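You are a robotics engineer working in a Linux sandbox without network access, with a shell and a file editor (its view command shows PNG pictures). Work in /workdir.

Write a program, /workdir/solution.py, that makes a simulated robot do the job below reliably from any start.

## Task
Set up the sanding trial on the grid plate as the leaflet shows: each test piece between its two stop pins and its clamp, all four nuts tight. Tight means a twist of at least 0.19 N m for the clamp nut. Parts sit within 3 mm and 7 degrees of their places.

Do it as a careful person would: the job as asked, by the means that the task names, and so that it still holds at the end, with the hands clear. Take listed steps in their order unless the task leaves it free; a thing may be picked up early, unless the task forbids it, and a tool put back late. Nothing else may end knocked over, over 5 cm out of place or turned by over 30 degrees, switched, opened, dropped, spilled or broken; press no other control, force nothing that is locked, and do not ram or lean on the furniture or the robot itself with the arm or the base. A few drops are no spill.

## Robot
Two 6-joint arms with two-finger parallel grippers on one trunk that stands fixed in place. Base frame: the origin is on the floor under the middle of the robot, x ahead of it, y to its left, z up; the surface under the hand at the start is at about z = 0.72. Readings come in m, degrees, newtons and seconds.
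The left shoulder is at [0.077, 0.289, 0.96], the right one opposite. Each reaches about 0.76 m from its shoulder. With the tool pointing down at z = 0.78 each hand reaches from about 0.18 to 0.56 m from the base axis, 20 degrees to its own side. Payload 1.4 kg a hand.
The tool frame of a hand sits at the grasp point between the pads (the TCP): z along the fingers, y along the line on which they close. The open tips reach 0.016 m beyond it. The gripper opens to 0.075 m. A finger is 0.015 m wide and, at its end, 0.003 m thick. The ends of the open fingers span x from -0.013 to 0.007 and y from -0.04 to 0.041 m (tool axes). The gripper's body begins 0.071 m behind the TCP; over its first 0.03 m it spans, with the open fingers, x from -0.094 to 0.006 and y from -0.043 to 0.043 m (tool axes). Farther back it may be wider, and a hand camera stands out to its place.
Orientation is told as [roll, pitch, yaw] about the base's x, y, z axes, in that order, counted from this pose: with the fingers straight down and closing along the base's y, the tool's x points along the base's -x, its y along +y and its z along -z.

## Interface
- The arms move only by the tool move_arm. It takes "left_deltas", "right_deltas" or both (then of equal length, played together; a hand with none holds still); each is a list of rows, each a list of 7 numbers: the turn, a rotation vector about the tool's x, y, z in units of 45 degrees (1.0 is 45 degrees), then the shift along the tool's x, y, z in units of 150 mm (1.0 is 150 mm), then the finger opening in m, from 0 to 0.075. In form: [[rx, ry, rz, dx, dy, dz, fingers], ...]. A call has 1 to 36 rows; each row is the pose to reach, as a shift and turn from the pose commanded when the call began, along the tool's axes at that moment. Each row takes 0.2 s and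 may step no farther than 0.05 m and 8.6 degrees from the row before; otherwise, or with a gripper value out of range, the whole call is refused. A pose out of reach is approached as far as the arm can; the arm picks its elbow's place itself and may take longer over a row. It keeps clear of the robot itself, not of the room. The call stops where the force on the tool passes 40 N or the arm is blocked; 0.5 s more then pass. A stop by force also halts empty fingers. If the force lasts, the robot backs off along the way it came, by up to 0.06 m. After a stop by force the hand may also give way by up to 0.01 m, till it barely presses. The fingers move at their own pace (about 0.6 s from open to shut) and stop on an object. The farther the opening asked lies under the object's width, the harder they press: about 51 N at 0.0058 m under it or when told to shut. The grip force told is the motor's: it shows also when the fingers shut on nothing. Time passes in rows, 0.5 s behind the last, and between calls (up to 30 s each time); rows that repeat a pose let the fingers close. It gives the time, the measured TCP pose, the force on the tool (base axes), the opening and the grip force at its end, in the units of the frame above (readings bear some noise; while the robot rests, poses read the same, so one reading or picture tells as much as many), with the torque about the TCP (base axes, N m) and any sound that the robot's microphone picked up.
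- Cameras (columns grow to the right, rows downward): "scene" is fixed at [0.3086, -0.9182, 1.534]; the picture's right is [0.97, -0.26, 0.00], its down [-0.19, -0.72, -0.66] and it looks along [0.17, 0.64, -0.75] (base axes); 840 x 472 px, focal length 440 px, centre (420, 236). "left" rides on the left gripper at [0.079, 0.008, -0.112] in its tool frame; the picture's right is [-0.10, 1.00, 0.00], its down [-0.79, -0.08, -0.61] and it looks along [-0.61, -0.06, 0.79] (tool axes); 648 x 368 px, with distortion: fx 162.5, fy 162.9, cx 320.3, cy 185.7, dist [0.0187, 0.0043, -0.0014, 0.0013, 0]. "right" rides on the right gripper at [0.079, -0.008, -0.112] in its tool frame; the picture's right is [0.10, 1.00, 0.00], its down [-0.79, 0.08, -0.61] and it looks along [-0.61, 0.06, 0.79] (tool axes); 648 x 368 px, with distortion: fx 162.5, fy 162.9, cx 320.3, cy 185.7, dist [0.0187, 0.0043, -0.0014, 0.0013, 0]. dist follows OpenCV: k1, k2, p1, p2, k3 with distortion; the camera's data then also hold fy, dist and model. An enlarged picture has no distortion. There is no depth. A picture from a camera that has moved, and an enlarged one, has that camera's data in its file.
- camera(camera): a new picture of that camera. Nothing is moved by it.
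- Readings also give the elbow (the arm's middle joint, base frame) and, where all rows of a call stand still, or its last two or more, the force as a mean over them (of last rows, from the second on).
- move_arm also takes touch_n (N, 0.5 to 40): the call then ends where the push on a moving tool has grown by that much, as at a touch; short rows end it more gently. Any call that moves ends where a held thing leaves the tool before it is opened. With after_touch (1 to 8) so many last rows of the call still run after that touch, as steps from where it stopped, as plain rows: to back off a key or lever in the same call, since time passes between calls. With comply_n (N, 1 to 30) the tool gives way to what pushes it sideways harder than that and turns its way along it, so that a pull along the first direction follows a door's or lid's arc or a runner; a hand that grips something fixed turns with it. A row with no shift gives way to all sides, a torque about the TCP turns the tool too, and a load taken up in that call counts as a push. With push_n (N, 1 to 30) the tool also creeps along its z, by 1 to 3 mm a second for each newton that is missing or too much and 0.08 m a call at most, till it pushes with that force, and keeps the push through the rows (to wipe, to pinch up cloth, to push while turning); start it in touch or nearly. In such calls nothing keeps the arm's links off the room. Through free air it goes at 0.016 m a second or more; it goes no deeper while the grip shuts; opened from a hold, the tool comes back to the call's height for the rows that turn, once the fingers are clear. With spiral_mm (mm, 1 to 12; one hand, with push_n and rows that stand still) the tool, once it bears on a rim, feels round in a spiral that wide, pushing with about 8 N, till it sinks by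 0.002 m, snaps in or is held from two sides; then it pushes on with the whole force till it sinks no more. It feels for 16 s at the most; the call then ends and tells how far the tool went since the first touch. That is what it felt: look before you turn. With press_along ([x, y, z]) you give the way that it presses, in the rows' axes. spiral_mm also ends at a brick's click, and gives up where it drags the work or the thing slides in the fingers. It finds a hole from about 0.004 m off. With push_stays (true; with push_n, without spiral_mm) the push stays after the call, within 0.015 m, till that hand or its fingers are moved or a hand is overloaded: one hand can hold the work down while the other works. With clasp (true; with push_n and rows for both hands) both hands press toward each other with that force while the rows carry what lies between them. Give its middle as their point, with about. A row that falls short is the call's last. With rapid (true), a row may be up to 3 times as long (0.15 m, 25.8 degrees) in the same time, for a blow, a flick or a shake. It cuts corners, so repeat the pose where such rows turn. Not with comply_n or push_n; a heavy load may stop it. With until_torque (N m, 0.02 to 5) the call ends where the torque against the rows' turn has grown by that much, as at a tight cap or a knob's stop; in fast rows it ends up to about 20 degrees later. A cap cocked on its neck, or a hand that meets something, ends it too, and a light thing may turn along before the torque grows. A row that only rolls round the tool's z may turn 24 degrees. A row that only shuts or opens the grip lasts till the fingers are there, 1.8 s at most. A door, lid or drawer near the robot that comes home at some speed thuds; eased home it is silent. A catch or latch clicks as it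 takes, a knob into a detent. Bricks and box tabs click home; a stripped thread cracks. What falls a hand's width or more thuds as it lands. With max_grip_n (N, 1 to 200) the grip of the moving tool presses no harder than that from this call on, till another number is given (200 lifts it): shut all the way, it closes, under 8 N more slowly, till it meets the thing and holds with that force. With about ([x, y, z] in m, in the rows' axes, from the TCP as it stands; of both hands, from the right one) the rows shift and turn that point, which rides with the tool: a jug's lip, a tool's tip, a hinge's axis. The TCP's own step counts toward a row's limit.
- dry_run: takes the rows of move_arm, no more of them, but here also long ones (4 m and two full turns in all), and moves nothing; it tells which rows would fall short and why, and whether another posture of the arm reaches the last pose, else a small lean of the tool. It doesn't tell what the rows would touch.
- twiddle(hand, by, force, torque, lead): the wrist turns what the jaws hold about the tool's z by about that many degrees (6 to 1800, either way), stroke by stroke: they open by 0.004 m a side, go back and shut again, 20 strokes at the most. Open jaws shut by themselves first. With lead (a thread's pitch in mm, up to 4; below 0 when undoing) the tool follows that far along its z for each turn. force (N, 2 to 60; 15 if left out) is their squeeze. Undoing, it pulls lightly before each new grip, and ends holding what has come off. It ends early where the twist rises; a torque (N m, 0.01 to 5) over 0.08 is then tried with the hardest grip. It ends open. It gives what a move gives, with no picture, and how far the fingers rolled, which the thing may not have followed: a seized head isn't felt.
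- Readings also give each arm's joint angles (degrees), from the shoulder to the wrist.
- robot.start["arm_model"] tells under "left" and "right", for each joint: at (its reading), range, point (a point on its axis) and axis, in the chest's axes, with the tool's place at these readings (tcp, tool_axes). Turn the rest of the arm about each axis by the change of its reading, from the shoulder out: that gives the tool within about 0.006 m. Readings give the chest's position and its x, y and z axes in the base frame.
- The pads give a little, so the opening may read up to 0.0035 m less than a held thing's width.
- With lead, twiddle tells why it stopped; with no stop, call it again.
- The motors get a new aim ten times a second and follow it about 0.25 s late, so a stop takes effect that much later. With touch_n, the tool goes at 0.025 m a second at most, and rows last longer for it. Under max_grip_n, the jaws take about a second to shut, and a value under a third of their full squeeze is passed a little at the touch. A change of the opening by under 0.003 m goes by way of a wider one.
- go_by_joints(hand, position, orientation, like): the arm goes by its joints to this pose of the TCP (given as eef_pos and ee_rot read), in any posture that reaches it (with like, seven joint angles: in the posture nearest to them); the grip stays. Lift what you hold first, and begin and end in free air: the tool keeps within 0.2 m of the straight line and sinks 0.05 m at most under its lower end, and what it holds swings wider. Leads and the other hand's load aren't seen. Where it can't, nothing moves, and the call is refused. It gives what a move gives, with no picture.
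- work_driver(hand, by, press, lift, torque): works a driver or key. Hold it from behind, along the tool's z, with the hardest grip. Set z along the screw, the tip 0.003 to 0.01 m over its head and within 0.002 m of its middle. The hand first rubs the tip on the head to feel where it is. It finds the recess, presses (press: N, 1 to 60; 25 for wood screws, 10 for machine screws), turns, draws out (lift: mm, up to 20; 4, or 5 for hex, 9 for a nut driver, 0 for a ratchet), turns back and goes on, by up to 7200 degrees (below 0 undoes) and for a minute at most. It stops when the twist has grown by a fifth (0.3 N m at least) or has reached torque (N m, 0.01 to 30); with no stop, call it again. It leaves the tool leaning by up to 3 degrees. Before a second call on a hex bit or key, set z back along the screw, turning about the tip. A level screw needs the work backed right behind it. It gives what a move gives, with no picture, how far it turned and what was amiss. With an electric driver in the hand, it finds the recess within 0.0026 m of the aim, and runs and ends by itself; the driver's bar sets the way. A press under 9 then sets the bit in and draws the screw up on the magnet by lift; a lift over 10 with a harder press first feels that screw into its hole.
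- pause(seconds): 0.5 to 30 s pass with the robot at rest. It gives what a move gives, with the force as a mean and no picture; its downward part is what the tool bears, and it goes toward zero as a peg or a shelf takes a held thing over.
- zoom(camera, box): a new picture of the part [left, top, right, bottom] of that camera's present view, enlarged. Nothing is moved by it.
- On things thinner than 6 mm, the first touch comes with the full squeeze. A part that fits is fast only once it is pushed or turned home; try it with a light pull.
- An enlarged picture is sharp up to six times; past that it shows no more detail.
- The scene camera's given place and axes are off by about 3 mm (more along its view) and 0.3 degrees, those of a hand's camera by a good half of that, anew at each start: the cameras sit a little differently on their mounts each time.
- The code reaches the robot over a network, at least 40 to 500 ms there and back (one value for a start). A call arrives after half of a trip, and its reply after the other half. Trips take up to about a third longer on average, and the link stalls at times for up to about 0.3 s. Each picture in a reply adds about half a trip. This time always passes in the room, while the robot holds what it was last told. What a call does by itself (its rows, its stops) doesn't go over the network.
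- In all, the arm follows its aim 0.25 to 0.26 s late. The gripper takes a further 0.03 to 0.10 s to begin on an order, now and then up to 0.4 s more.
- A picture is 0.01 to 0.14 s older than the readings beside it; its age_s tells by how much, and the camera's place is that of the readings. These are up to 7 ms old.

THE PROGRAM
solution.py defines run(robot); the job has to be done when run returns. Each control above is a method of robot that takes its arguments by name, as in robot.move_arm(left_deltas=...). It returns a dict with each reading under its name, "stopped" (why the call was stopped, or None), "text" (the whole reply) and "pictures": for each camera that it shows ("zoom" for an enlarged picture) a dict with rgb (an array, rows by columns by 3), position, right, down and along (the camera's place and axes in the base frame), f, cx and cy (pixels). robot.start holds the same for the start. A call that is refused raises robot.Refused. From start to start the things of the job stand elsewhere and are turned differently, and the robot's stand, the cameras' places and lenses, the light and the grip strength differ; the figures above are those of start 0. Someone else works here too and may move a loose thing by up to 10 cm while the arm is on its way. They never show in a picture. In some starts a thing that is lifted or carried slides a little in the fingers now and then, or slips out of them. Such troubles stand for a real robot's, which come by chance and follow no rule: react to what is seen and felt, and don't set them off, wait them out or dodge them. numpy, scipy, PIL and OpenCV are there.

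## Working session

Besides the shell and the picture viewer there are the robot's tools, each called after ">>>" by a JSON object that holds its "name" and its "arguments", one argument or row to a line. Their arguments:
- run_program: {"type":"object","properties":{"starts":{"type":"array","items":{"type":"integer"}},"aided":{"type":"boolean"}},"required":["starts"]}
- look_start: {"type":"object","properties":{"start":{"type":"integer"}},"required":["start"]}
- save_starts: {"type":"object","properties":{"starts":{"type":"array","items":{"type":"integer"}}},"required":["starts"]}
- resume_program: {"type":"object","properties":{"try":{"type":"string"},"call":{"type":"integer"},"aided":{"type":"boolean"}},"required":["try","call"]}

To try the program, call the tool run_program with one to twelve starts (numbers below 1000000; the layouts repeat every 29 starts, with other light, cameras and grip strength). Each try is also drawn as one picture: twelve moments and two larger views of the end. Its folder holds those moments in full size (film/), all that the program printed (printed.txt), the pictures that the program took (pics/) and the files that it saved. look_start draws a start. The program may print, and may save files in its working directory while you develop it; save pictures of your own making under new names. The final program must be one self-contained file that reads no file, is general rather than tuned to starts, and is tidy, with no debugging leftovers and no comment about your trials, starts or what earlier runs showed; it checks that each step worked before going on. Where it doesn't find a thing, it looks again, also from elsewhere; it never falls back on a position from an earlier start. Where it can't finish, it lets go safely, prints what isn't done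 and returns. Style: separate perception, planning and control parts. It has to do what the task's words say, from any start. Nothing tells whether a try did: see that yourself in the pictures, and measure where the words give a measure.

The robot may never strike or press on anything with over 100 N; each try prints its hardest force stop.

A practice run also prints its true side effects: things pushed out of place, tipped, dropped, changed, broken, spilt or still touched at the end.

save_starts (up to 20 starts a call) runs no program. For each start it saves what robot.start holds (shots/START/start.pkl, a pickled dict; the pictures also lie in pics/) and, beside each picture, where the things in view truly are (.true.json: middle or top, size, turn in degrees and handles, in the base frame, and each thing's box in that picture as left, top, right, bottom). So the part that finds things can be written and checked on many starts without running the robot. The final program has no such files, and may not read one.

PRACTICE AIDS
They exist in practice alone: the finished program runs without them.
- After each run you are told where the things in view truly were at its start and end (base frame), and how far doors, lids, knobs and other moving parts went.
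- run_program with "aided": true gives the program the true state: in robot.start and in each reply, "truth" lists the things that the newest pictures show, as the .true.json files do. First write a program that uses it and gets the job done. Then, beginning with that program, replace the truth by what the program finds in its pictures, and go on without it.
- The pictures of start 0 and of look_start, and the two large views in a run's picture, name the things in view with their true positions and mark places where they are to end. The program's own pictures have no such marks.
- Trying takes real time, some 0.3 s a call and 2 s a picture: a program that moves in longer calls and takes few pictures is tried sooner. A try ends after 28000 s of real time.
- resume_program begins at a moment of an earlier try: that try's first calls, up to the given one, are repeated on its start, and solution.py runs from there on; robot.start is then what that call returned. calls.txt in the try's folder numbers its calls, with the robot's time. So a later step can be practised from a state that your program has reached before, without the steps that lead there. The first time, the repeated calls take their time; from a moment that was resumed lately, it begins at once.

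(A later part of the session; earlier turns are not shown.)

```bash
cd /workdir && cat src/4_planning.py
```

```text
# ======================================================================================
# Planning
# ======================================================================================

JOINTS = [0, 1, 3, 4, 5, 6]
TRUNK = np.array([0.156, 0.434, 0.841])     # how far the robot's body reaches ahead, aside and up


class Chain:
    """An arm's kinematics as its joints read, in the base frame."""

    def __init__(self, model, chest):
        self.at = np.array(model["at"])[JOINTS] * DEG
        self.limits = np.array(model["range"])[JOINTS] * DEG
        self.limits[2] = 21 * DEG, 160 * DEG
        self.points = apply(chest, np.array(model["point"])[JOINTS])
        self.axes = np.array(model["axis"])[JOINTS] @ chest[:3, :3].T
        self.axes /= np.linalg.norm(self.axes, axis=1)[:, None]
        self.tool = chest @ frame(model["tcp"], Rotation.from_matrix(np.array(model["tool_axes"]).T).as_matrix())
        self.shoulder = self.points[0]
        wrist = self.points[5] + self.axes[5] * ((self.points[4] - self.points[5]) @ self.axes[5])
        self.wrist = np.r_[apply(inv(self.tool), wrist), 1]
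        self.lengths = np.linalg.norm(np.diff(np.r_[self.points[1:4], [wrist]], axis=0), axis=1)
        self.posture = self._posture(self.tool)
        self.signs = np.sign(np.diag([self._posture(self.forward(self.at + turn)[0]) - self.posture
                                      for turn in np.eye(6) * DEG]))

    def forward(self, angles):
        """The tool's pose, and a point on each joint's axis with its direction."""
        pose, points, axes = np.eye(4), [], []
        for point, axis, angle in zip(self.points, self.axes, angles - self.at):
            points.append(apply(pose, point))
            axes.append(pose[:3, :3] @ axis)
            pose = pose @ nudge(np.r_[0, 0, 0, axis * angle], point)
        return pose @ self.tool, np.array(points), np.array(axes)

    def _posture(self, tools):
        upper, fore, hand = self.lengths
        x, y, z = np.moveaxis((tools @ self.wrist)[..., :3] - self.shoulder, -1, 0)
        bearing = np.arctan2(y, x)
        outward, across = (np.stack([np.cos(a), np.sin(a), 0 * a], -1) for a in (bearing, bearing + np.pi / 2))
        fingers = tools[..., :3, 2]
        pitch = np.arctan2((fingers * outward).sum(-1), -fingers[..., 2])
        out = np.hypot(x, y) - np.linalg.norm((self.points[1] - self.shoulder)[:2]) - hand * np.sin(pitch)
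        up = z - (self.points[1] - self.shoulder)[2] + hand * np.cos(pitch)
        elbow = np.arccos(np.clip((out ** 2 + up ** 2 - upper ** 2 - fore ** 2) / (2 * upper * fore), -1, np.cos(8 * DEG)))
        lift = np.arctan2(out, up) - np.arctan2(fore * np.sin(elbow), upper + fore * np.cos(elbow))
        swing = np.arccos(np.clip((fingers * across).sum(-1), -1, 1))
        roll = np.arctan2((tools[..., :3, 0] * across).sum(-1), (tools[..., :3, 1] * across).sum(-1))
        return np.stack([bearing, lift, elbow, -pitch - lift - elbow, swing, roll], -1)

    def solve(self, tools):
        """The joint angles, elbow up, for one tool pose or many."""
        return self.at + self.signs * (self._posture(tools) - self.posture)

    def torques(self, angles, load):
        """What each joint bears of the arm's weight and of a load in the hand."""
        pose, points, axes = self.forward(angles)
        masses = np.array([1.4, 1.0, 0.45, 0.4, 0.7, load])
        centres = np.r_[(points[1:3] + points[2:4]) / 2, points[4:6], apply(pose, [(-0.03, 0, -0.1), (0, 0, 0.01)])]
        moments = np.cross(centres - points[:, None], (0, 0, -9.81)) * np.triu(np.tile(masses, (6, 1)), -1)[..., None]
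        return (moments.sum(1) * axes).sum(1)

    def room(self, tools):
        """Roughly how far the hand and its camera stay from the robot's body."""
        balls = np.array([(80, 0, -108, 31), (48, 0, -132, 54), (-36, 0, -64, 77), (-87, 0, -50, 51)]) * MM
        centres = balls[:, :3] @ tools[..., :3, :3].swapaxes(-1, -2) + tools[..., None, :3, 3]
        return (np.linalg.norm(np.maximum(np.abs(centres) - TRUNK, 0), axis=-1) - balls[:, 3]).min(-1)

    def margin(self, angles):
        """How far the joints stay from their limits; below zero where a pose is out of reach."""
        return np.minimum(angles - self.limits[:, 0], self.limits[:, 1] - angles).min(-1)


class Calibration:
    """A Kalman filter for where a hand truly is, in the plate's frame, when its joints read so.

    The state holds the plate's place in the base frame, the tilt of the robot's stand, the
    tool's offset on the wrist and, for each joint, a zero error, its sag under the arm's
    weight, its play and what is left over at the present posture.
    """
    PLATE, TILT, TOOL, ZERO, SAG, PLAY, REST = np.split(np.arange(36), [4, 6, 12, 18, 24, 30])
    REST_SPREAD = np.array([0.07, 0.05, 0.04, 0.1, 0.08, 0.07]) * DEG

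    def __init__(self, chain, angles, plate=np.eye(4), wrist=(0, 0)):
        self.chain, self.angles, self.sides, self.load = chain, angles, np.zeros(6), 0.0
        self.state = np.zeros(36)
        self.state[self.ZERO[3:5]] = wrist
        self.state[self.PLATE] = *plate[:3, 3], yaw_of(plate)
        self.state[self.SAG] = np.array([0, 0.05, 0.05, 0.3, 0.3, 0]) * DEG
        self.state[self.PLAY] = np.array([-0.14, 0, 0, 0, 0, 0]) * DEG
        self.spread = np.diag(np.r_[
            0.03, 0.03, 0.003, 5 * DEG, [0.8 * DEG] * 2, [1.5 * MM] * 3, [0.7 * DEG] * 3,
            np.array([1, 1, 1.5, 3, 3, 3]) * DEG,
            np.array([0.01, 0.1, 0.2, 0.5, 0.8, 0.01]) * DEG, np.array([0.05, 0.01, 0.01, 0.2, 0.1, 0.05]) * DEG,
            self.REST_SPREAD] ** 2)

    @property
    def plate(self):
        return nudge(np.r_[0, 0, 0, -self.state[self.TILT], 0], self.chain.shoulder) @ level(*self.state[self.PLATE])

    def _sides_at(self, angles):
        return np.clip(self.sides + (angles - self.angles) / (0.15 * DEG), -1, 1)

    def _kept_at(self, angles):
        turns = np.abs(angles - self.angles)
        return np.exp(-turns / (3 * DEG) - turns.max() / (30 * DEG) - 0.05)

    def _model(self, angles):
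        """The motion from the read pose to the true one, and its slopes at the tool."""
        pose, points, axes = self.chain.forward(angles)
        torques = self.chain.torques(angles, self.load)
        sides = self._sides_at(angles)
        sides[1:5] = np.tanh(torques[1:5] / 0.15)
        kept = np.ones(6) if angles is self.angles else self._kept_at(angles)
        gains = np.c_[np.eye(6), np.diag(torques), np.diag(sides), np.diag(kept)]
        motion = base = inv(self.plate)
        for j, error in enumerate(gains @ self.state[self.ZERO[0]:]):
            points[j], axis = apply(motion, points[j]), motion[:3, :3] @ axes[j]
            motion, axes[j] = nudge(np.r_[0, 0, 0, axis * error], points[j]) @ motion, axis
        tool = motion @ pose @ nudge(self.state[self.TOOL], np.zeros(3))
        tip = tool[:3, 3]
        by_base = twist_map(base @ frame(self.chain.shoulder), tip)
        slopes = np.c_[-by_base[:, :3], -twist_map(np.eye(4), tip)[:, 5], by_base[:, 3:5], twist_map(tool, tip),
                       np.c_[np.cross(axes, tip - points), axes].T @ gains]
        return tool @ inv(pose), slopes

    def follow(self, angles):
        """Takes note that the joints have moved."""
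        keep = np.r_[np.ones(self.REST[0]), self._kept_at(angles)]
        self.sides, self.angles = self._sides_at(angles), angles
        self.state *= keep
        self.spread = self.spread * np.outer(keep, keep)
        self.spread[self.REST, self.REST] += self.REST_SPREAD ** 2 * (1 - keep[self.REST] ** 2)

    def true_pose(self, read):
        return self._model(self.angles)[0] @ read

    def doubt(self):
        """The spread of the true pose, as a twist about the tool."""
        slopes = self._model(self.angles)[1]
        return slopes @ self.spread @ slopes.T

    def reading_for(self, goal):
        """The pose to be read when the tool is as near to goal as it gets, its joint angles, and how far it stays off."""
        angles = self.angles
        for _ in range(3):
            wanted = inv(self._model(angles)[0]) @ goal
            angles = np.clip(self.chain.solve(wanted), *self.chain.limits.T)
        read = self.chain.forward(angles)[0]
        return read, angles, np.linalg.norm((read - wanted)[:3, 3])

    def rough_angles(self, goals):
        return self.chain.solve(self.plate @ goals) - self.state[self.ZERO]

    def learn(self, read, seen, spread):
        """Takes in that the tool is at seen, within spread, with the present estimate already counted in."""
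        slopes, before = self._model(self.angles)[1], self.doubt()
        gain = self.spread @ slopes.T @ np.linalg.inv(before)
        for _ in range(3):
            pose = self.true_pose(read)
            self.state += gain @ twist_between(pose, seen, pose[:3, 3])
        self.spread = self.spread - gain @ (before - spread) @ gain.T
        self.spread = (self.spread + self.spread.T) / 2


class Drive:
    """Keeps track of the pose that an arm's motors aim at, which leads the arm by its friction and its load."""
    FRICTION = np.array([0.15, 0.04, 0.06, 0.22, 0.21, 0.18]) * DEG
    FRICTION_PER_TORQUE = np.array([0, 0.04, 0.025, 0, 0, 0]) * DEG
    STIFFNESS = np.array([80, 80, 80, 10, 10, 10])
    SMALLEST_TURN = np.array([0.08, 0.1, 0.25, 0.25, 0.2, 0.2]) * DEG

    def __init__(self, chain, read):
        self.chain, self.aim, self.sides = chain, read, np.zeros(6)

    def lead(self, angles, load):
        torques = self.chain.torques(angles, load)
        sag = (torques - self.chain.torques(angles, 0.0)) / self.STIFFNESS
        return self.sides * (self.FRICTION + self.FRICTION_PER_TORQUE * np.abs(torques)) - sag

    def aims(self, angles, poses, load):
        """The aims that take the arm from these joint angles through the read poses."""
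        aims = []
        for pose in poses:
            before, angles = angles, self.chain.solve(pose)
            self.sides = np.clip(self.sides + (angles - before) / self.SMALLEST_TURN, -1, 1)
            aims.append(self.chain.forward(angles + self.lead(angles, load))[0])
        return aims

    def revise(self, angles, load, trust):
        """Corrects the aim, by a share, from where the arm has come to rest in free air."""
        known = self.chain.solve(self.aim)
        self.aim = self.chain.forward(known + trust * (angles + self.lead(angles, load) - known))[0]


OPEN = 0.075
TRAVEL = 40 * MM                    # fingertips and loads clear everything at this height over the plate
PAD = np.array([0, 0, 11.5 * MM])   # the spot between the pads that takes hold, in the tool's frame
BODY_CORNERS = np.array([(-94, -50, -71), (-94, 50, -71), (6, -60, -71), (6, 60, -71), (103, 0, -122)]) * MM


@dataclass(eq=False)
class Grasp:
    tool: np.ndarray        # the tool's pose in the thing's frame
    width: float
    opening: float


@dataclass(eq=False)
class Leg:
    """One arm takes a thing with one grasp to a place: its final one, or one to change the grasp."""
    arm: object
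    thing: Thing
    grasp: Grasp
    place: np.ndarray
    final: bool


def holds_on(thing):
    """Where a thing can be held as it lies: points between the pads, each with a line to close on and the width."""
    if not thing.needs_righting:
        return [(apply(thing.pose, np.array(point) * MM), thing.pose[:3, :3] @ line, width * MM)
                for point, line, width in thing.kind.holds]
    holds = []
    for axis in sorted(thing.pose[:3, :3].T, key=lambda axis: abs(axis[2]))[:2]:
        along = np.r_[axis[:2], 0] / np.hypot(*axis[:2])
        across = np.cross((0, 0, 1), along)
        span = (thing.corners - thing.middle) @ across
        centre = thing.middle + across * (span.max() + span.min()) / 2
        holds += [(centre + axis * share * np.ptp(thing.corners @ axis), across, np.ptp(span)) for share in (0, -0.2, 0.2)]
    return [hold for hold in holds if hold[2] < OPEN - 6 * MM]


def grasps_for(thing, slack):
    """The ways to take a thing from above as it lies, with the fingers so much wider than it."""
    floor = thing.corners[:, 2].min()
    grasps = []
    for point, across, width in holds_on(thing):
        for side in (1, -1) if abs(across[2]) < 0.3 else ():
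            for tilt in np.r_[-40:30:10 if thing.kind.symmetry or thing.upright else 5, 30:51:5] * DEG:
                axes = tool_axes(np.arctan2(-side * across[0], side * across[1]), tilt)
                tool = frame(point - axes @ PAD, axes)
                tool[2, 3] += max(0, floor + 2 * MM - lowest(tool))
                grasps.append(Grasp(inv(thing.pose) @ tool, width, min(OPEN, width + slack)))
    return grasps


def lowest(tools, load=np.zeros((0, 3))):
    """The height of the lowest point of the fingertips and of a load, given in the tool's frame."""
    points = np.r_[np.array([(-6, 0, 16), (6, 0, 16)]) * MM, load]
    return (tools[..., 2, :3] @ points.T).min(-1) + tools[..., 2, 3]


def hand_points(width, opening):
    """Points on the fingers, both shut on a width and open, the gripper's body and the camera, in the tool's frame."""
    points = []
    for z in (15.5, 8, 0, -6, -13, -18, -24, -30, -38, -46, -55):
        front, thickness = (np.interp(z, FINGER[:, 0], FINGER[:, k]) for k in (1, 2))
        for side in (-1, 1):
            points += [(x, side * (opening / 2 / MM + thickness), z) for x in np.linspace(front, 6, 3 if z >= 0 else 4)]
            points += [(x, side * width / 2 / MM, z) for x in (front, 6)]
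    points += [(x, y, -71) for x in np.linspace(-94, 6, 6) for y in np.linspace(-1, 1, 6) * max(43, opening / 2 / MM + 25)]
    points += [(x, y, z) for x, z in ((69, -120), (89, -104), (103, -122)) for y in (-21, 0, 21)]
    return np.array(points) * MM


def clearance(tools, width, opening, things):
    """The room around the hand at each of the tool poses; room above a thing counts threefold."""
    hand = hand_points(width, opening)
    points = hand @ tools[:, :3, :3].transpose(0, 2, 1) + tools[:, None, :3, 3]
    gaps = 3 * (points[..., 2] - TABLE)
    for thing in things:
        axes = rot((0, 0, yaw_of(thing.pose)))
        corners = thing.corners @ axes
        low, high = corners.min(0), corners.max(0)
        close = (points[..., 2] < high[2] + 0.01) & (np.abs(points - thing.middle)[..., :2].max(-1) < thing.kind.size.max() + 0.02)
        local = points[close] @ axes
        beside = np.linalg.norm(np.maximum(np.maximum(low - local, local - high), 0)[:, :2], axis=1)
        gaps[close] = np.minimum(gaps[close], np.maximum(beside, 3 * (local[:, 2] - high[2])))
    return (gaps - 0.07 * (16 * MM - hand[:, 2])).min(1)


def efforts(arm, bench, thing, poses, grasps, most_tilt=60 * DEG):
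    """How awkward each grasp is for an arm with the thing at each pose; infinite where it cannot be done."""
    tools = np.array(poses)[:, None] @ np.array([grasp.tool for grasp in grasps])
    raised = tools.copy()
    raised[..., 2, 3] += TRAVEL - np.array([Thing(thing.kind, pose).corners[:, 2].min() for pose in poses])[:, None]
    angles = arm.calibration.rough_angles(tools)
    margin = np.minimum(arm.chain.margin(angles), arm.chain.margin(arm.calibration.rough_angles(raised))) / DEG
    cost = np.where(margin > 4, (np.maximum(18 - margin, 0) / 10) ** 2, np.inf)
    cost += (np.maximum(50 * DEG - angles[..., 2], 0) / (11 * DEG)) ** 2
    cost += 0.3 * (angles[..., 5] / (90 * DEG)) ** 2 + 0.3 * ((angles[..., 4] - 90 * DEG) / (30 * DEG)) ** 2
    cost += np.minimum((np.maximum(25 * MM - arm.chain.room(arm.calibration.plate @ tools), 0) / (15 * MM)) ** 2, 6)
    eyes = (arm.calibration.plate @ tools @ arm.mount)[..., :2, 3]
    cost += 6 * (np.abs(eyes) < TRUNK[:2] + 12 * MM).all(-1)
    cost += [(np.linalg.norm((apply(grasp.tool, PAD) - thing.kind.middle)[:2]) / (25 * MM)) ** 2 for grasp in grasps]
    tilts = np.arccos(np.clip(-tools[..., 2, 2], -1, 1))
    cost += np.where(tilts < most_tilt, 2 * (tilts / most_tilt) ** 2, np.inf)
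    corners = BODY_CORNERS @ tools[..., :3, :3].swapaxes(-1, -2) + tools[..., None, :3, 3]
    leaflet = bench.leaflet_height(corners)
    cost += np.clip((leaflet + 0.03 - corners[..., 2]) * (leaflet > TABLE) / 0.015, 0, 6).max(-1)
    for width, opening in {(grasp.width, grasp.opening) for grasp in grasps}:
        chosen = np.isfinite(cost) & [grasp.width == width for grasp in grasps]
        room = clearance(tools[chosen], width, opening, bench.around(thing)) / MM
        cost[chosen] += np.where(room > 1, (np.maximum(6 - room, 0) / 3) ** 2, np.inf)
    return cost


def pose_to_leave(thing):
    """How to set a held thing on a level: flat or as it is; if it needs righting, so that it drops flat."""
    lean = lean_of(thing.pose)
    kept = min(lean, 40 * DEG) if thing.needs_righting else lean * (not thing.upright)
    hinge = np.cross(thing.pose[:3, 2], (0, 0, 1))
    return thing.kind.resting(rot(hinge * (lean - kept) / max(np.sin(lean), 1e-9)) @ thing.pose[:3, :3])


def free_places(bench, thing, goal, rest):
    """Poses like rest on bare table, between where a thing is and where it goes, to put it down for a while."""
    radius = np.linalg.norm(thing.kind.size[:2]) / 2 + 12 * MM
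    free = bench.bare | (np.linalg.norm((bench.spots - thing.middle)[..., :2], axis=-1) < radius + 0.02)
    room = (cv2.distanceTransform(free.astype(np.uint8), cv2.DIST_L2, 5) - 0.5) * CELL
    outlines = [cv2.convexHull(other.corners[:, :2].astype(np.float32)) for other in bench.around(thing)]
    spots = [(x, y) for x, y, _ in bench.spots[::2, ::2][room[::2, ::2] > radius]
             if all(cv2.pointPolygonTest(outline, (x, y), True) < -radius for outline in outlines)]
    spots.sort(key=lambda spot: np.linalg.norm(spot - thing.middle[:2]) + np.linalg.norm(spot - goal[:2, 3]))
    return [level(x, y, TABLE, yaw) @ rest for x, y in spots[:24:2] + spots[24:200:8] for yaw in np.arange(0, 360, 30) * DEG]


def plan_legs(arms, bench, thing, goal, slack, tried):
    """The first legs of the ways to bring a thing to its goal: the easiest first, and those like a tried one later."""
    kind, grasps = thing.kind, grasps_for(thing, slack)
    goals = [goal @ level(0, 0, 0, yaw) for yaw in np.arange(0, 2 * np.pi - 1e-6, kind.symmetry or 15 * DEG)]

    def costs_at(places, grasps, most_tilt=60 * DEG):
        return np.array([efforts(arm, bench, thing, places, grasps, most_tilt) for arm in arms])

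    def fitting(grasps):
        return costs_at(goals, grasps, (25 if kind in (NUT, CLAMP) else 60) * DEG)

    def likeness(grasp, other):
        return np.exp(-np.sum((twist_between(other.tool, grasp.tool, np.zeros(3))[3:] / (15 * DEG)) ** 2))

    def ranked(costs, places, finals):
        for index in np.argsort(costs, axis=None)[:150]:
            a, p, g = np.unravel_index(index, costs.shape)
            if np.isfinite(costs[a, p, g]):
                dbg(quiet=("      leg", arms[a].side, "final" if p < finals else pp(places[p]), "cost", round(costs[a, p, g], 1), "tilts", [round(np.arctan2(-T[2, 0], -T[2, 2]) / DEG) for T in (thing.pose @ grasps[g].tool, places[p] @ grasps[g].tool)], "yaws", round(yaw_of(thing.pose @ grasps[g].tool) / DEG), round(yaw_of(places[p] @ grasps[g].tool) / DEG), "width", round(grasps[g].width / MM), round(grasps[g].opening / MM)))
                yield Leg(arms[a], thing, grasps[g], places[p], p < finals)

    if not grasps:
        return
    take = costs_at([thing.pose], grasps) + [[[1.2 * sum(likeness(grasp, leg.grasp) for leg in tried if leg.arm is arm)
                                               for grasp in grasps]] for arm in arms]
    usable = np.isfinite(take).any((0, 1))
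    grasps, take = [grasp for grasp, kept in zip(grasps, usable) if kept], take[..., usable]
    if not grasps:
        return
    direct = take + fitting(grasps) + np.where(thing.needs_righting, np.inf, 0)
    easy = direct < (np.inf if thing.seated else 4)
    yield from ranked(np.where(easy, direct, np.inf), goals, len(goals))
    costs, places = [np.where(easy, np.inf, direct)], list(goals)
    rests = kind.rests[:1] + [rest for rest in kind.rests[1:] if lean_of(rest) < lean_of(thing.pose) + 20 * DEG]
    for rest in [pose_to_leave(thing)] if thing.needs_righting else rests:
        spots = free_places(bench, thing, goal, rest)
        next_grasps = grasps_for(Thing(kind, rest, askew=thing.needs_righting), slack)
        fit = fitting(next_grasps).min(1, keepdims=True)
        usable = np.isfinite(fit).any((0, 1))
        onward = np.full(len(spots), 15 + lean_of(rest) / (10 * DEG))
        if usable.any():
            again = costs_at(spots, [grasp for grasp, kept in zip(next_grasps, usable) if kept])
            onward = np.minimum(onward, (again + fit[..., usable]).min((0, 2)))
        way = np.array([distance(spot, thing.pose) + distance(spot, goal) for spot in spots]) - distance(thing.pose, goal)
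        costs.append(take + costs_at(spots, grasps) + (onward + 3 + 5 * way)[:, None])
        places += spots
    yield from ranked(np.concatenate(costs, 1), places, len(goals))


def nut_hold(tilt):
    """The tool's pose on a nut that is to be turned."""
    return frame(tool_axes(0, tilt) @ -PAD + (0, 0, 10.5 * MM), tool_axes(0, tilt))


def turning_range(arm, place, tool):
    """The widest run of a nut's turns, clockwise, that an arm can follow with the tool so placed on it."""
    turns = yaw_of(arm.facing(place[:3, 3], 0, 0)) - yaw_of(place @ tool) + np.arange(140, -141, -5) * DEG
    easy = arm.is_easy(np.array([place @ level(0, 0, 0, turn) @ tool for turn in turns]))
    runs = np.split(np.arange(len(turns)), np.flatnonzero(np.diff(easy)) + 1)
    longest = max(runs, key=lambda run: easy[run].sum())
    return turns[longest[easy[longest]]]


def ways_to_turn(arms, place):
    """Each arm with each hold on a nut, the ones with long strokes and upright fingers first."""
    def merit(arm, tilt):
        return len(turning_range(arm, place, nut_hold(tilt))) + 8 * (not arm.parked) - abs(tilt) / (2 * DEG)

    ways = [(arm, tilt * DEG) for arm in arms for tilt in (0, -10, -20, 10, 20)]
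    return [(arm, nut_hold(tilt)) for arm, tilt in sorted(ways, key=lambda way: -merit(*way))]
```

```bash
cd /workdir && cat src/5_control.py
```

```text
# ======================================================================================
# Control
# ======================================================================================

class Trouble(Exception):
    """A step did not work out."""


class Moved(Trouble):
    """A thing is not where it was last seen."""


class Missing(Trouble):
    """A thing is nowhere to be found."""


class Lost(Trouble):
    """A thing has got away, near the pose that it last had."""

    def __init__(self, thing, how):
        super().__init__(f"the {thing.kind.name} {how}")
        self.thing = thing


class Arm:
    """One arm with its gripper and camera. Poses are true poses in the plate's frame."""

    def __init__(self, robot, side):
        start = robot.start
        self.robot, self.side = robot, side
        self.chain = Chain(start["arm_model"][side], frame(start["chest position"], np.array(start["chest axes"]).T))
        self.outward = 1 if side == "left" else -1
        self.grip = OPEN
        self.held = self.hold = self.calibration = None     # hold is the tool's pose in the held thing's frame
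        self._note(start)
        self.calibration = Calibration(self.chain, self.angles)
        self.drive = Drive(self.chain, self.read)
        picture = start["pictures"][side]
        self.gains = colour_cast(picture["rgb"])
        self.wide = View(picture, self.gains)
        self.mount = inv(self.read) @ self.wide.pose
        self.mounted = self.ready = self.parked = False

    # ---- readings

    def _note(self, reply):
        side = self.side
        turn = Rotation.from_euler("xyz", reply[side + "_ee_rot"], degrees=True).as_matrix()
        self.read = frame(reply[side + "_eef_pos"], turn @ tool_axes(0, 0))
        self.opening = reply[side + "_opening"]
        self.force, self.torque = np.array(reply[side + "_force"]), np.array(reply[side + "_wrist_torque"])
        self.angles = self.chain.solve(self.read)
        if self.calibration:
            self.calibration.follow(self.angles)
        if self.held:
            self.held.pose = self.pose @ inv(self.hold)
        return reply

    @property
    def pose(self):
        return self.calibration.true_pose(self.read)

    @property
    def load(self):
        """The corners of the held thing in the tool's frame."""
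        return apply(inv(self.hold), self.held.kind.corners) if self.held else np.zeros((0, 3))

    def in_base(self, x, y, z, yaw=0, tilt=0):
        return inv(self.calibration.plate) @ frame((x, y, z), tool_axes(yaw * DEG, tilt * DEG))

    @property
    def shoulder(self):
        return apply(inv(self.calibration.plate), self.chain.shoulder)

    def facing(self, point, turn, tilt):
        """The tool at a point, with the camera looking away from the shoulder but for a turn."""
        x, y, _ = point - self.shoulder
        return frame(point, tool_axes(np.arctan2(y, x) + turn, tilt))

    def is_easy(self, tools):
        return ((self.chain.margin(self.calibration.rough_angles(tools)) > 7 * DEG)
                & (self.chain.room(self.calibration.plate @ tools) > 5 * MM))

    # ---- moving

    def _rows(self, base, poses):
        rows, last = [], np.zeros(3)
        for step in inv(base) @ np.array(poses):
            turn = rotvec(step)
            long_way = turn * (1 - 2 * np.pi / max(np.linalg.norm(turn), 1e-9))
            last = min(turn, long_way, key=lambda way: np.linalg.norm(way - last))
            rows.append([*(last / (45 * DEG)).tolist(), *(step[:3, 3] / 0.15).tolist(), float(self.grip)])
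        return rows

    def _send(self, aims, **options):
        """Sends the motors through these aims, in rows that are short enough."""
        starts = [self.drive.aim] + aims[:-1]
        aims = [row for start, end in zip(starts, aims) for row in self._line(start, end, 0.048, 8.3 * DEG)]
        self.parked = False
        while aims:
            batch, aims = aims[:36], aims[36:]
            rows = self._rows(self.drive.aim, batch)
            reply = self._note(self.robot.move_arm(**{self.side + "_deltas": rows}, **options))
            self.drive.aim = batch[-1]
            stop = reply["stopped"] or ""
            if stop:
                self.drive.aim = self.read
            if self.held and ("left the tool" in stop or self.opening < 3 * MM):
                thing, self.held = self.held, None
                self.let_go()
                raise Lost(thing, "slipped out of the fingers")
            if "torque grew" in stop:
                return
            if stop:
                raise Trouble(f"the {self.side} arm was {stop}")
            if any("out of reach" in key for key in reply):
                self.drive.revise(self.angles, self.calibration.load, 1.0)
                raise Trouble(f"the {self.side} arm fell short")

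    def _line(self, start, end, step, turn=7.6 * DEG):
        twist = twist_between(start, end, start[:3, 3])
        count = int(np.ceil(max(np.linalg.norm(twist[:3]) / step, np.linalg.norm(twist[3:]) / turn, 1e-6)))
        return [nudge(twist * (k + 1) / count, start[:3, 3]) @ start for k in range(count)]

    def _swing(self, start, angles, end, end_angles):
        """Read poses along a joint motion, kept off the robot's body and with the lowest point on a straight ramp."""
        shares = np.linspace(0, 1, 121)
        poses = [self.chain.forward(angles + share * (end_angles - angles))[0] for share in shares]
        heights = np.linspace(lowest(start, self.load), lowest(end, self.load), len(shares))
        rooms = np.minimum(self.chain.room(start) + 0.15 * shares, self.chain.room(end) + 0.15 * (1 - shares))
        path = [start]
        for k, (share, pose) in enumerate(zip(shares, poses)):
            pose[2, 3] += heights[k] - lowest(pose, self.load)
            pose[0, 3] += 1.3 * max(0, min(rooms[k], 30 * MM) - self.chain.room(pose))
            gap = twist_between(path[-1], pose, path[-1][:3, 3])
            pace = 0.5 if len(path) == 1 or share > 0.93 else 1.0
            if k and (np.linalg.norm(gap[:3]) > 0.04 * pace or np.linalg.norm(gap[3:]) > 7.5 * DEG * pace):
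                path.append(poses[k - 1])
        return path[1:] + self._line(path[-1], end, 0.04)

    def _path(self, goals, step, within):
        """Read poses through the goals, within a distance: straight to near ones, by the joints to far ones."""
        poses, last, angles = [], self.read, self.angles
        for goal in goals:
            read, next_angles, short = self.calibration.reading_for(goal)
            if short > within:
                raise Trouble(f"the {self.side} hand cannot reach {np.round(goal[:3, 3], 3)}")
            far = distance(last, read) > 0.06 or np.abs(next_angles - angles)[[0, 5]].max() > 25 * DEG
            poses += self._swing(last, angles, read, next_angles) if far else self._line(last, read, step)
            last, angles = read, next_angles
        return poses

    def move(self, *goals, grip=None, step=0.015, within=4 * MM, touching=False, **options):
        """Goes through the goals. With touching, something may hold the hand back on the way."""
        self.grip = self.grip if grip is None else grip
        start, poses = self.read, self._path(goals, step, within)
        self._send(self.drive.aims(self.angles, poses + poses[-1:], self.calibration.load), **options)
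        if not touching:
            way, miss = (np.linalg.norm((pose - poses[-1])[:3, 3]) for pose in (start, self.read))
            self.drive.revise(self.angles, self.calibration.load, min(1.0, 0.35 + way / 0.3 + (miss / (10 * MM)) ** 2))
        dbg("         move miss", tw(twist_between(poses[-1], self.read, poses[-1][:3, 3])), "way", round(np.linalg.norm((start - poses[-1])[:3, 3]) / MM), self.force)

    def settle(self, goal, within):
        """Goes to a near goal, and tries again while the joints' friction keeps the hand off it."""
        for _ in range(4):
            self.move(goal, step=6 * MM)
            dbg("      settle", tw(twist_between(self.pose, goal, self.pose[:3, 3])), self.force)
            if np.linalg.norm((self.pose - goal)[:3, 3]) < within:
                break

    def raised(self, pose):
        return shifted(pose, z=max(0, TRAVEL - lowest(pose, self.load)))

    def rise(self):
        if lowest(self.pose, self.load) < TRAVEL - 8 * MM:
            self.move(shifted(self.pose, z=8 * MM), self.raised(self.pose), step=8 * MM, within=np.inf)

    def travel(self, goal, grip=None):
        """Rises clear of everything and goes to the goal, or to a clear height above it."""
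        self.rise()
        self.move(self.raised(goal), grip=grip, within=10 * MM)

    def can_reach(self, *goals):
        """Asks the robot whether the arm gets through these poses without meeting itself."""
        try:
            poses = self._path(goals, 0.1, 2 * MM)
        except Trouble:
            return False
        poses = poses[::-1][::int(np.ceil(len(poses) / 36))][::-1]
        try:
            reply = self.robot.dry_run(**{self.side + "_deltas": self._rows(self.drive.aim, poses)})
        except self.robot.Refused:
            return True
        return not any("fall short" in key for key in reply)

    def park(self):
        if not self.parked:
            self.travel(self.in_base(0.24, 0.54 * self.outward, 0.9, 35 * self.outward))
            self.parked = True

        self.grip = opening
        self._send([self.drive.aim] * 2)

    def take(self, thing, hold):
        self.held, self.hold, self.calibration.load = thing, hold, thing.kind.mass
        thing.pose = self.pose @ inv(hold)

    def let_go(self, room=10 * MM, push=0.0):
        """Stops bearing down and carrying first, so that the arm does not spring away as the fingers open."""
        self.calibration.load = 0.0
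        if self.held:
            self.held, self.drive.sides = None, np.zeros(6)
            rest = self.read @ inv(self.pose) @ shifted(self.pose, x=push)
            self._send(self.drive.aims(self.angles, [rest] * 2, 0.0))
        if self.grip == 0:
            self.set_grip(min(OPEN, self.opening + room))

    # ---- looking

    def look(self, at=None, zoom=1.0):
        """A picture from the hand camera, enlarged about a point if asked."""
        self.wide.pose = self.pose @ self.mount
        if zoom > 1:
            size = np.array(self.wide.hidden.shape[::-1])
            half = size / zoom / 2
            middle = np.clip(self.wide.pixels(at), half, size - half)
            corners = np.round(np.r_[middle - half, middle + half]).astype(int).tolist()
            picture = self.robot.zoom(camera=self.side, box=corners)["pictures"]["zoom"]
        else:
            picture = self.robot.camera(camera=self.side)["pictures"][self.side]
        view = View(picture, self.gains)
        view.pose = self.pose @ self.mount
        body = box(100, 130, -100, -58) + (-0.044, 0, 0)
        view.hide([apply(self.pose, solid) for solid in finger_solids(self.opening) + [body]])
        return view

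    def look_closely(self, thing):
        """An enlarged picture that a thing fills well, with some room around it."""
        self.wide.pose = self.pose @ self.mount
        pixels = self.wide.pixels(thing.corners)
        extent = np.ptp(pixels, axis=0) + 0.03 * self.wide.scale(thing.middle)
        return self.look(thing.middle, min(6.0, (self.wide.hidden.shape[::-1] / extent).min()))

    def fix_mount(self):
        """Finds how the camera sits on the hand from the outline of the fingers, unless that is known."""
        if self.mounted:
            return
        tool = self.pose
        view = self.look(tool[:3, 3], 2.2)
        view.hidden[:] = 0
        view.hide([apply(tool, box(120, 160, -100, -45) + (-0.05, 0, 0))])
        fingers = [apply(tool, solid) for solid in finger_solids(self.opening)]
        prior = np.diag([3 * MM] * 3 + [0.2 * DEG] * 3) ** 2
        fit = fit_solids(view, [(fingers, "shade")], 5 * MM, prior, view.pose[:3, 3])
        if fit.edges > 0.5:
            self.mount, self.mounted = inv(tool) @ inv(nudge(fit.twist, view.pose[:3, 3])) @ view.pose, True
        dbg("   mount", pp(self.mount), round(fit.edges, 2))

    def guess_plate(self, view):
        """Starts the calibration anew, with the error of the wrist that makes the plate look most like itself."""
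        guesses = []
        for wrist in itertools.product(np.arange(-7.5, 8, 2.5) * DEG, repeat=2):
            self.calibration = Calibration(self.chain, self.angles, wrist=wrist)
            view.pose = self.pose @ self.mount
            match, plate = find_plate(view)
            guesses.append((match - np.sum(np.square(wrist)) * 2, plate, wrist))
        match, plate, wrist = max(guesses, key=lambda guess: guess[0])
        dbg("   plate at", round(match, 2), plate is not None and pp(plate), np.array(wrist) / DEG)
        if match > 0.9:
            self.calibration = Calibration(self.chain, self.angles, plate, wrist)
            view.pose = self.pose @ self.mount
        return match > 0.9

    def fix_on_plate(self, view, bench):
        """Corrects the hand's pose by what the picture shows of the plate."""
        pivot = self.pose[:3, 3]
        things = bench.studs + bench.placed + bench.loose + [self.held] * bool(self.held)
        fit = fit_plate(view, things, [t for t in bench.placed if t.kind is CLAMP], self.calibration.doubt(), pivot)
        dbg("      plate", tw(fit.twist), "sd", tw(np.sqrt(np.diag(fit.spread)))[:3], round(fit.edges, 2), fit.spots)
        clear = fit.spots >= 14 and fit.edges > 0.45
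        if not (clear or self.ready and (fit.spots >= 5 or fit.edges > 0.5 and surface_at(pivot) > TABLE)):
            return False
        self.calibration.learn(self.read, inv(nudge(fit.twist, pivot)) @ self.pose, fit.spread)
        view.pose = self.pose @ self.mount
        if self.held:
            self.held.pose = self.pose @ inv(self.hold)
        return True
```

```bash
cd /workdir && sed -n 1,280p src/6_job.py
```

```text
# ======================================================================================
# The job
# ======================================================================================

THREAD_LEAD = 1.25 * MM
SLACK_TORQUE, TIGHT_TORQUE = 0.1, 0.33      # N m beyond what the wrist reads while a nut runs free

# Where the hands look from, in the base frame: x, y, z, yaw and tilt.
LOOKOUTS = {
    "right": [(0.32, -0.22, 0.96, 0, 10), (0.30, -0.50, 0.96, -10, 5), (0.46, -0.50, 0.96, -10, 20),
              (0.32, -0.68, 0.96, -30, 15), (0.48, -0.25, 0.96, 0, 20), (0.26, -0.36, 0.93, 0, -15)],
    "left": [(0.32, 0.04, 0.96, -25, 15), (0.30, 0.22, 0.96, 0, 5), (0.48, 0.10, 0.96, -20, 25),
             (0.42, 0.34, 0.96, 0, 15), (0.26, 0.12, 0.93, -20, -15)],
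}
KINDS = (RACK, PIN, CLAMP, NUT) + PIECES


class Job:
    def __init__(self, robot):
        self.robot = robot
        self.right, self.left = Arm(robot, "right"), Arm(robot, "left")
        self.arms = []          # the arms that know where the plate is
        self.bench = Bench()
        self.steps = leaflet_steps()
        self.done = {}
        self.tried = []         # the legs that were begun for the present step
        self.started = []       # the nut that is on a stud but not yet tight

    # ---- getting to know the bench

    def use(self, arm):
        """Clears the way for an arm."""
        for other in (self.right, self.left):
            if other is not arm:
                other.park()

    def calibrate(self, arm):
        """Shows the plate to an arm's camera from several postures; tells whether it mostly was where expected."""
        fixes = []
        for x, y, z, turn, tilt in ((0, 0.12, 0.12, 0, 10), (0.02, 0.1, 0.08, 85, 0), (0.04, 0.08, 0.08, 0, 35),
                                    (0.02, 0.1, 0.07, -85, 0), (-0.03, 0.13, 0.07, 0, -15), (-0.04, 0.16, 0.07, 0, 20)):
            goal = arm.facing((x, y * arm.outward, z), turn * DEG, tilt * DEG)
            if len(fixes) < 5 and arm.is_easy(goal):
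                arm.travel(goal)
                fixes.append(arm.fix_on_plate(arm.look(), self.bench))
                arm.fix_mount()
        return 2 * sum(fixes) >= len(fixes)

    def prepare(self, arm):
        """Finds the plate and teaches an arm how its readings relate to it."""
        self.use(arm)
        for spot in LOOKOUTS[arm.side]:
            arm.move(arm.in_base(*spot), grip=OPEN)
            arm.fix_mount()
            view = arm.look()
            if arm.guess_plate(view) and arm.fix_on_plate(view, self.bench) and self.calibrate(arm):
                arm.ready = True
                return
            arm.calibration = Calibration(arm.chain, arm.angles)

    def glance(self, arm, kinds=KINDS):
        """Takes a wide picture, to correct the hand's pose and to see what lies around."""
        view = arm.look()
        arm.fix_on_plate(view, self.bench)
        if kinds:
            self.bench.notice(view.without([arm.held] * bool(arm.held)), kinds)
        return view

    def survey(self, arm, enough, least=0):
        """Looks around from one place after another until enough() holds; returns the pictures."""
        views = []
        for spot in LOOKOUTS[arm.side]:
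            if len(views) >= least and enough():
                break
            self.use(arm)
            arm.travel(arm.in_base(*spot), grip=OPEN)
            views.append(self.glance(arm))
        for t in self.bench.loose: dbg("   knows", t.kind.name, pp(arm.calibration.plate @ frame(t.middle, t.pose[:3, :3])), round(t.score, 2))
        return views

    def look_over(self, point, height=0.07):
        """Brings one camera after another to where it sees a point well, and yields its arm."""
        for turn in (0, 60, -60):
            for arm in sorted(self.arms, key=lambda arm: np.linalg.norm(arm.shoulder - point) - 0.1 * (not arm.parked)):
                goals = [arm.facing((*point[:2], height), turn * DEG, tilt * DEG) for tilt in (0, 20, 40, -20)]
                goals = [goal for goal in goals if arm.is_easy(goal)]
                if goals:
                    self.use(arm)
                    arm.travel(goals[0], grip=OPEN)
                    yield arm
                    break

    def look_for(self, lost):
        """Looks from three sides for a thing that has got away: where it last was, then where it seems to be."""
        kind, point = lost.kind, lost.middle
        for last in (False, False, True):
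            others = [other for other in KINDS if other is PIN or other is not kind]
            views = [self.glance(arm, others) for arm in self.look_over(point, 0.1)]
            thing = self.bench.search(views, kind, point, 0.2) if views else None
            if not thing:
                return
            if last or np.linalg.norm((thing.middle - point)[:2]) < 0.07:
                self.bench.loose.append(thing)
                if len(self.bench.of_kind(kind)) >= self.wanted(kind):
                    return
            else:
                point = thing.middle

    def wanted(self, kind):
        return sum(step.kind is kind for step in self.steps if step not in self.done)

    def find(self, kind, goal):
        """The loose things of a kind: fallen ones and those on the plate first, then the handiest."""
        def known():
            return self.bench.of_kind(kind)

        for arm in self.arms[::-1] if kind in PIECES else self.arms:
            for view in self.survey(arm, known):
                hint = None if known() else self.bench.search([view], kind, view.pose[:3, 3], 0.3)
                if hint:
                    self.look_for(hint)
        if not known():
            raise Missing(f"no loose {kind.name} was found")
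        if kind in PIECES:
            return [max(known(), key=lambda thing: thing.score)]
        return sorted(known(), key=lambda thing: np.linalg.norm(thing.middle - self.right.shoulder)
                      + 0.3 * distance(thing.pose, goal) + thing.upright - (surface_at(thing.middle) > TABLE))

    # ---- taking and carrying

    def spot(self, arm, thing, height):
        """Measures a thing that lies before the hand at about this height."""
        view = self.bench.clear_view(arm.look_closely(thing), thing)
        start = replace(thing, pose=slid(thing.pose, view.pose, height))
        seen = max((refine_resting(view, start, reach * MM) for reach in (3, 7)), key=lambda t: t.score)
        dbg("      spot", tw(twist_between(thing.pose, seen.pose, thing.middle)), round(seen.score, 2), "z", round(seen.pose[2, 3] / MM, 1))
        if seen.score < 0.55:
            self.bench.loose.remove(thing)
            raise Moved(f"the {thing.kind.name} is not where it was seen")
        thing.pose = seen.pose

    def pick(self, arm, thing, grasp):
        def above(gap):
            goal = thing.pose @ grasp.tool
            return shifted(goal, z=thing.corners[:, 2].max() + gap - lowest(goal))

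        planned = replace(thing)
        arm.travel(above(10 * MM), grip=grasp.opening)
        self.glance(arm)
        if (thing not in self.bench.loose or not same_place(thing, planned) or abs(thing.turned_from(planned.pose)) > 15 * DEG
                or clearance((thing.pose @ grasp.tool)[None], grasp.width, grasp.opening, self.bench.around(thing))[0] < -1 * MM):
            raise Moved(f"the {thing.kind.name} is not where it was seen")
        height = thing.pose[2, 3]
        self.spot(arm, thing, height)
        arm.move(above(5 * MM))
        self.spot(arm, thing, height)
        arm.settle(thing.pose @ grasp.tool, 1.5 * MM)
        self.spot(arm, thing, height)
        before = inv(thing.pose) @ arm.pose
        arm.set_grip(0)
        dbg("      closed", arm.opening, arm.force)
        self.bench.loose.remove(thing)
        if abs(arm.opening - grasp.width) > (grasp.width - 6 * MM if thing.needs_righting else 6 * MM):
            arm.set_grip(grasp.opening)
            raise Lost(thing, "was missed by the fingers")
        arm.take(thing, before @ frame((0, apply(inv(before), thing.kind.middle)[1], 0)))
        self.check_hold(arm)
        thing.seated = False
        arm.move(shifted(arm.pose, z=15 * MM), arm.raised(arm.pose), step=5 * MM, within=np.inf)
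        dbg("      lifted", arm.opening, arm.force)

    def check_hold(self, arm):
        """Measures how the thing sits in the fingers, where it may have slid."""
        thing = arm.held
        view, swivel = self.bench.clear_view(arm.look_closely(thing), thing), 4.0 if thing.kind is CLAMP else 1.0
        seen = refine(view, thing, (1.0, 0.7, 0.7, 1.0, 0.7, swivel), 4 * MM, arm.pose[:3, :3])
        dbg("      hold", tw(twist_between(inv(arm.hold), inv(arm.pose) @ seen.pose, apply(inv(arm.pose), thing.middle))), round(seen.score, 2))
        if seen.score < 0.6:
            slid_on = refine(view, thing, (2.5, 0.7, 4.0, 1.5, 8.0, swivel), 8 * MM, arm.pose[:3, :3])
            dbg("      hold2", tw(twist_between(inv(arm.hold), inv(arm.pose) @ slid_on.pose, apply(inv(arm.pose), thing.middle))), round(slid_on.score, 2))
            if slid_on.score > seen.score + 0.15 and np.linalg.norm(slid_on.middle - thing.middle) < 10 * MM:
                seen = slid_on
        if seen.score > 0.5:
            arm.take(thing, inv(seen.pose) @ arm.pose)

    def choose_leg(self, things, goal):
        """The easiest first leg, on the way of one of the things to the goal, that the robot says it can make."""
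        blocked = []
        for leg in (leg for slack in (14 * MM, 7 * MM) for thing in things
                    for leg in plan_legs(self.arms, self.bench, thing, goal, slack, self.tried)):
            arm, start, end = leg.arm, leg.thing.pose @ leg.grasp.tool, leg.place @ leg.grasp.tool
            if any(arm is other and np.allclose(pose, tool, atol=0.02) for other, pose in blocked for tool in (start, end)):
                continue
            self.use(arm)
            arm.rise()
            dbg(*DEBUG["quiet"])
            if not arm.can_reach(arm.raised(start), shifted(start, x=-8 * MM, z=-8 * MM)):
                blocked.append((arm, start))
            elif not arm.can_reach(arm.raised(start), arm.raised(end), shifted(end, x=-8 * MM, z=-8 * MM)):
                blocked.append((arm, end))
            else:
                return leg
        self.bench.loose = [thing for thing in self.bench.loose if thing not in things]
        raise Lost(things[0], "lies where no hand can take it")

    def fetch(self, kind, goal):
        """Takes a thing so that it can go to the goal, putting it down to change the grasp if need be."""
        for _ in range(4):
            leg = self.choose_leg(self.find(kind, goal), goal)
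            self.tried.append(leg)
            self.pick(leg.arm, leg.thing, leg.grasp)
            if leg.final:
                return leg.arm, leg.place
            self.put_down(leg.arm, leg.place)
        raise Trouble(f"the {kind.name} could not be brought to its place")

    def bring(self, arm, place):
        arm.travel(place @ arm.hold)
        self.glance(arm)
        self.check_hold(arm)

    def put_down(self, arm, place):
        """Puts the held thing on the table."""
        thing = arm.held
        self.bring(arm, place)
        arm.move(shifted(place, z=7 * MM) @ arm.hold)
        self.sink(arm, place, -4 * MM)
        arm.let_go((10 if thing.upright else 16) * MM)
        thing.pose = frame((*thing.pose[:2, 3], place[2, 3]), place[:3, :3])
        if thing.upright and thing.kind is not PIN:
            self.bench.loose.append(thing)
            arm.rise()
        else:
            arm.move(arm.pose @ frame((0, 0, -35 * MM)), step=8 * MM, within=np.inf)
            self.look_for(thing)

    # ---- fitting

    def line_up(self, arm, place, within):
        """Lowers the held thing to a place in free air, by sight, so that the joints keep moving one way.

        A test piece or a clamp comes from behind, so as not to land on what it is to lie against.
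        """
        back = np.array([0, 0] if arm.held.kind in (PIN, NUT) else [3.5, 3.5] if arm.held.kind is CLAMP else [6, 2]) * MM
        for count, height in enumerate((7, 3, 0, -0.7, 7, 3, 0, -0.7, 7, 3, 0)):
            arm.move(shifted(place, x=-np.interp(height, (0, 3, 7), (0, *back[::-1])), z=height * MM) @ arm.hold, step=6 * MM)
            self.glance(arm, ())
            miss = twist_between(arm.held.pose, place, place[:3, 3])
            dbg("      line up", height, tw(miss), arm.force)
            if height < 4 and np.linalg.norm(miss[:2]) < within + 0.08 * MM * count and np.linalg.norm(miss[3:]) < 1 * DEG:
                return

    def sink(self, arm, place, height):
        """Lowers the held thing straight down to a height over its place; tells how high it has stayed."""
        arm.move(shifted(arm.pose, z=place[2, 3] + height - arm.held.pose[2, 3]), step=2 * MM, touching=True)
        dbg("      sink", round(height / MM), tw(twist_between(place, arm.held.pose, place[:3, 3])), arm.force)
        return arm.held.pose[2, 3] - place[2, 3]

    def fit_in(self, arm, place, mouth, is_in):
        """Lowers the held thing into a hole or over a stud, met at the height of mouth, until is_in() holds.

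        A pin in a tilted hand is aimed a little short: its tip slides forward as it bears down.
        """
        self.bring(arm, place)
        for attempt in range(8):
            aside = 0.7 * np.sqrt(attempt) * MM * np.array([np.cos(2.4 * attempt), np.sin(2.4 * attempt)])
            aside -= (2.2 + 0.6 * attempt) * MM * (place @ arm.hold)[:2, 2] * (arm.held.kind is PIN)
            self.line_up(arm, shifted(place, *aside, mouth + 3 * MM), 0.7 * MM)
            if is_in(self.sink(arm, place, mouth - 8 * MM)):
                return
            arm.move(shifted(arm.pose, z=place[2, 3] + mouth + 12 * MM - arm.held.pose[2, 3]), step=5 * MM)
            self.check_hold(arm)
            if clearance((place @ arm.hold)[None], arm.opening, arm.opening, self.bench.around())[0] < -1.5 * MM:
                break
        raise Trouble(f"the {arm.held.kind.name} does not go into its place")

    def slide_home(self, arm, place, mouth):
        def is_in(height):
            for depth in (3, 7):
                if 2 * MM < height < mouth - 4 * MM:
```

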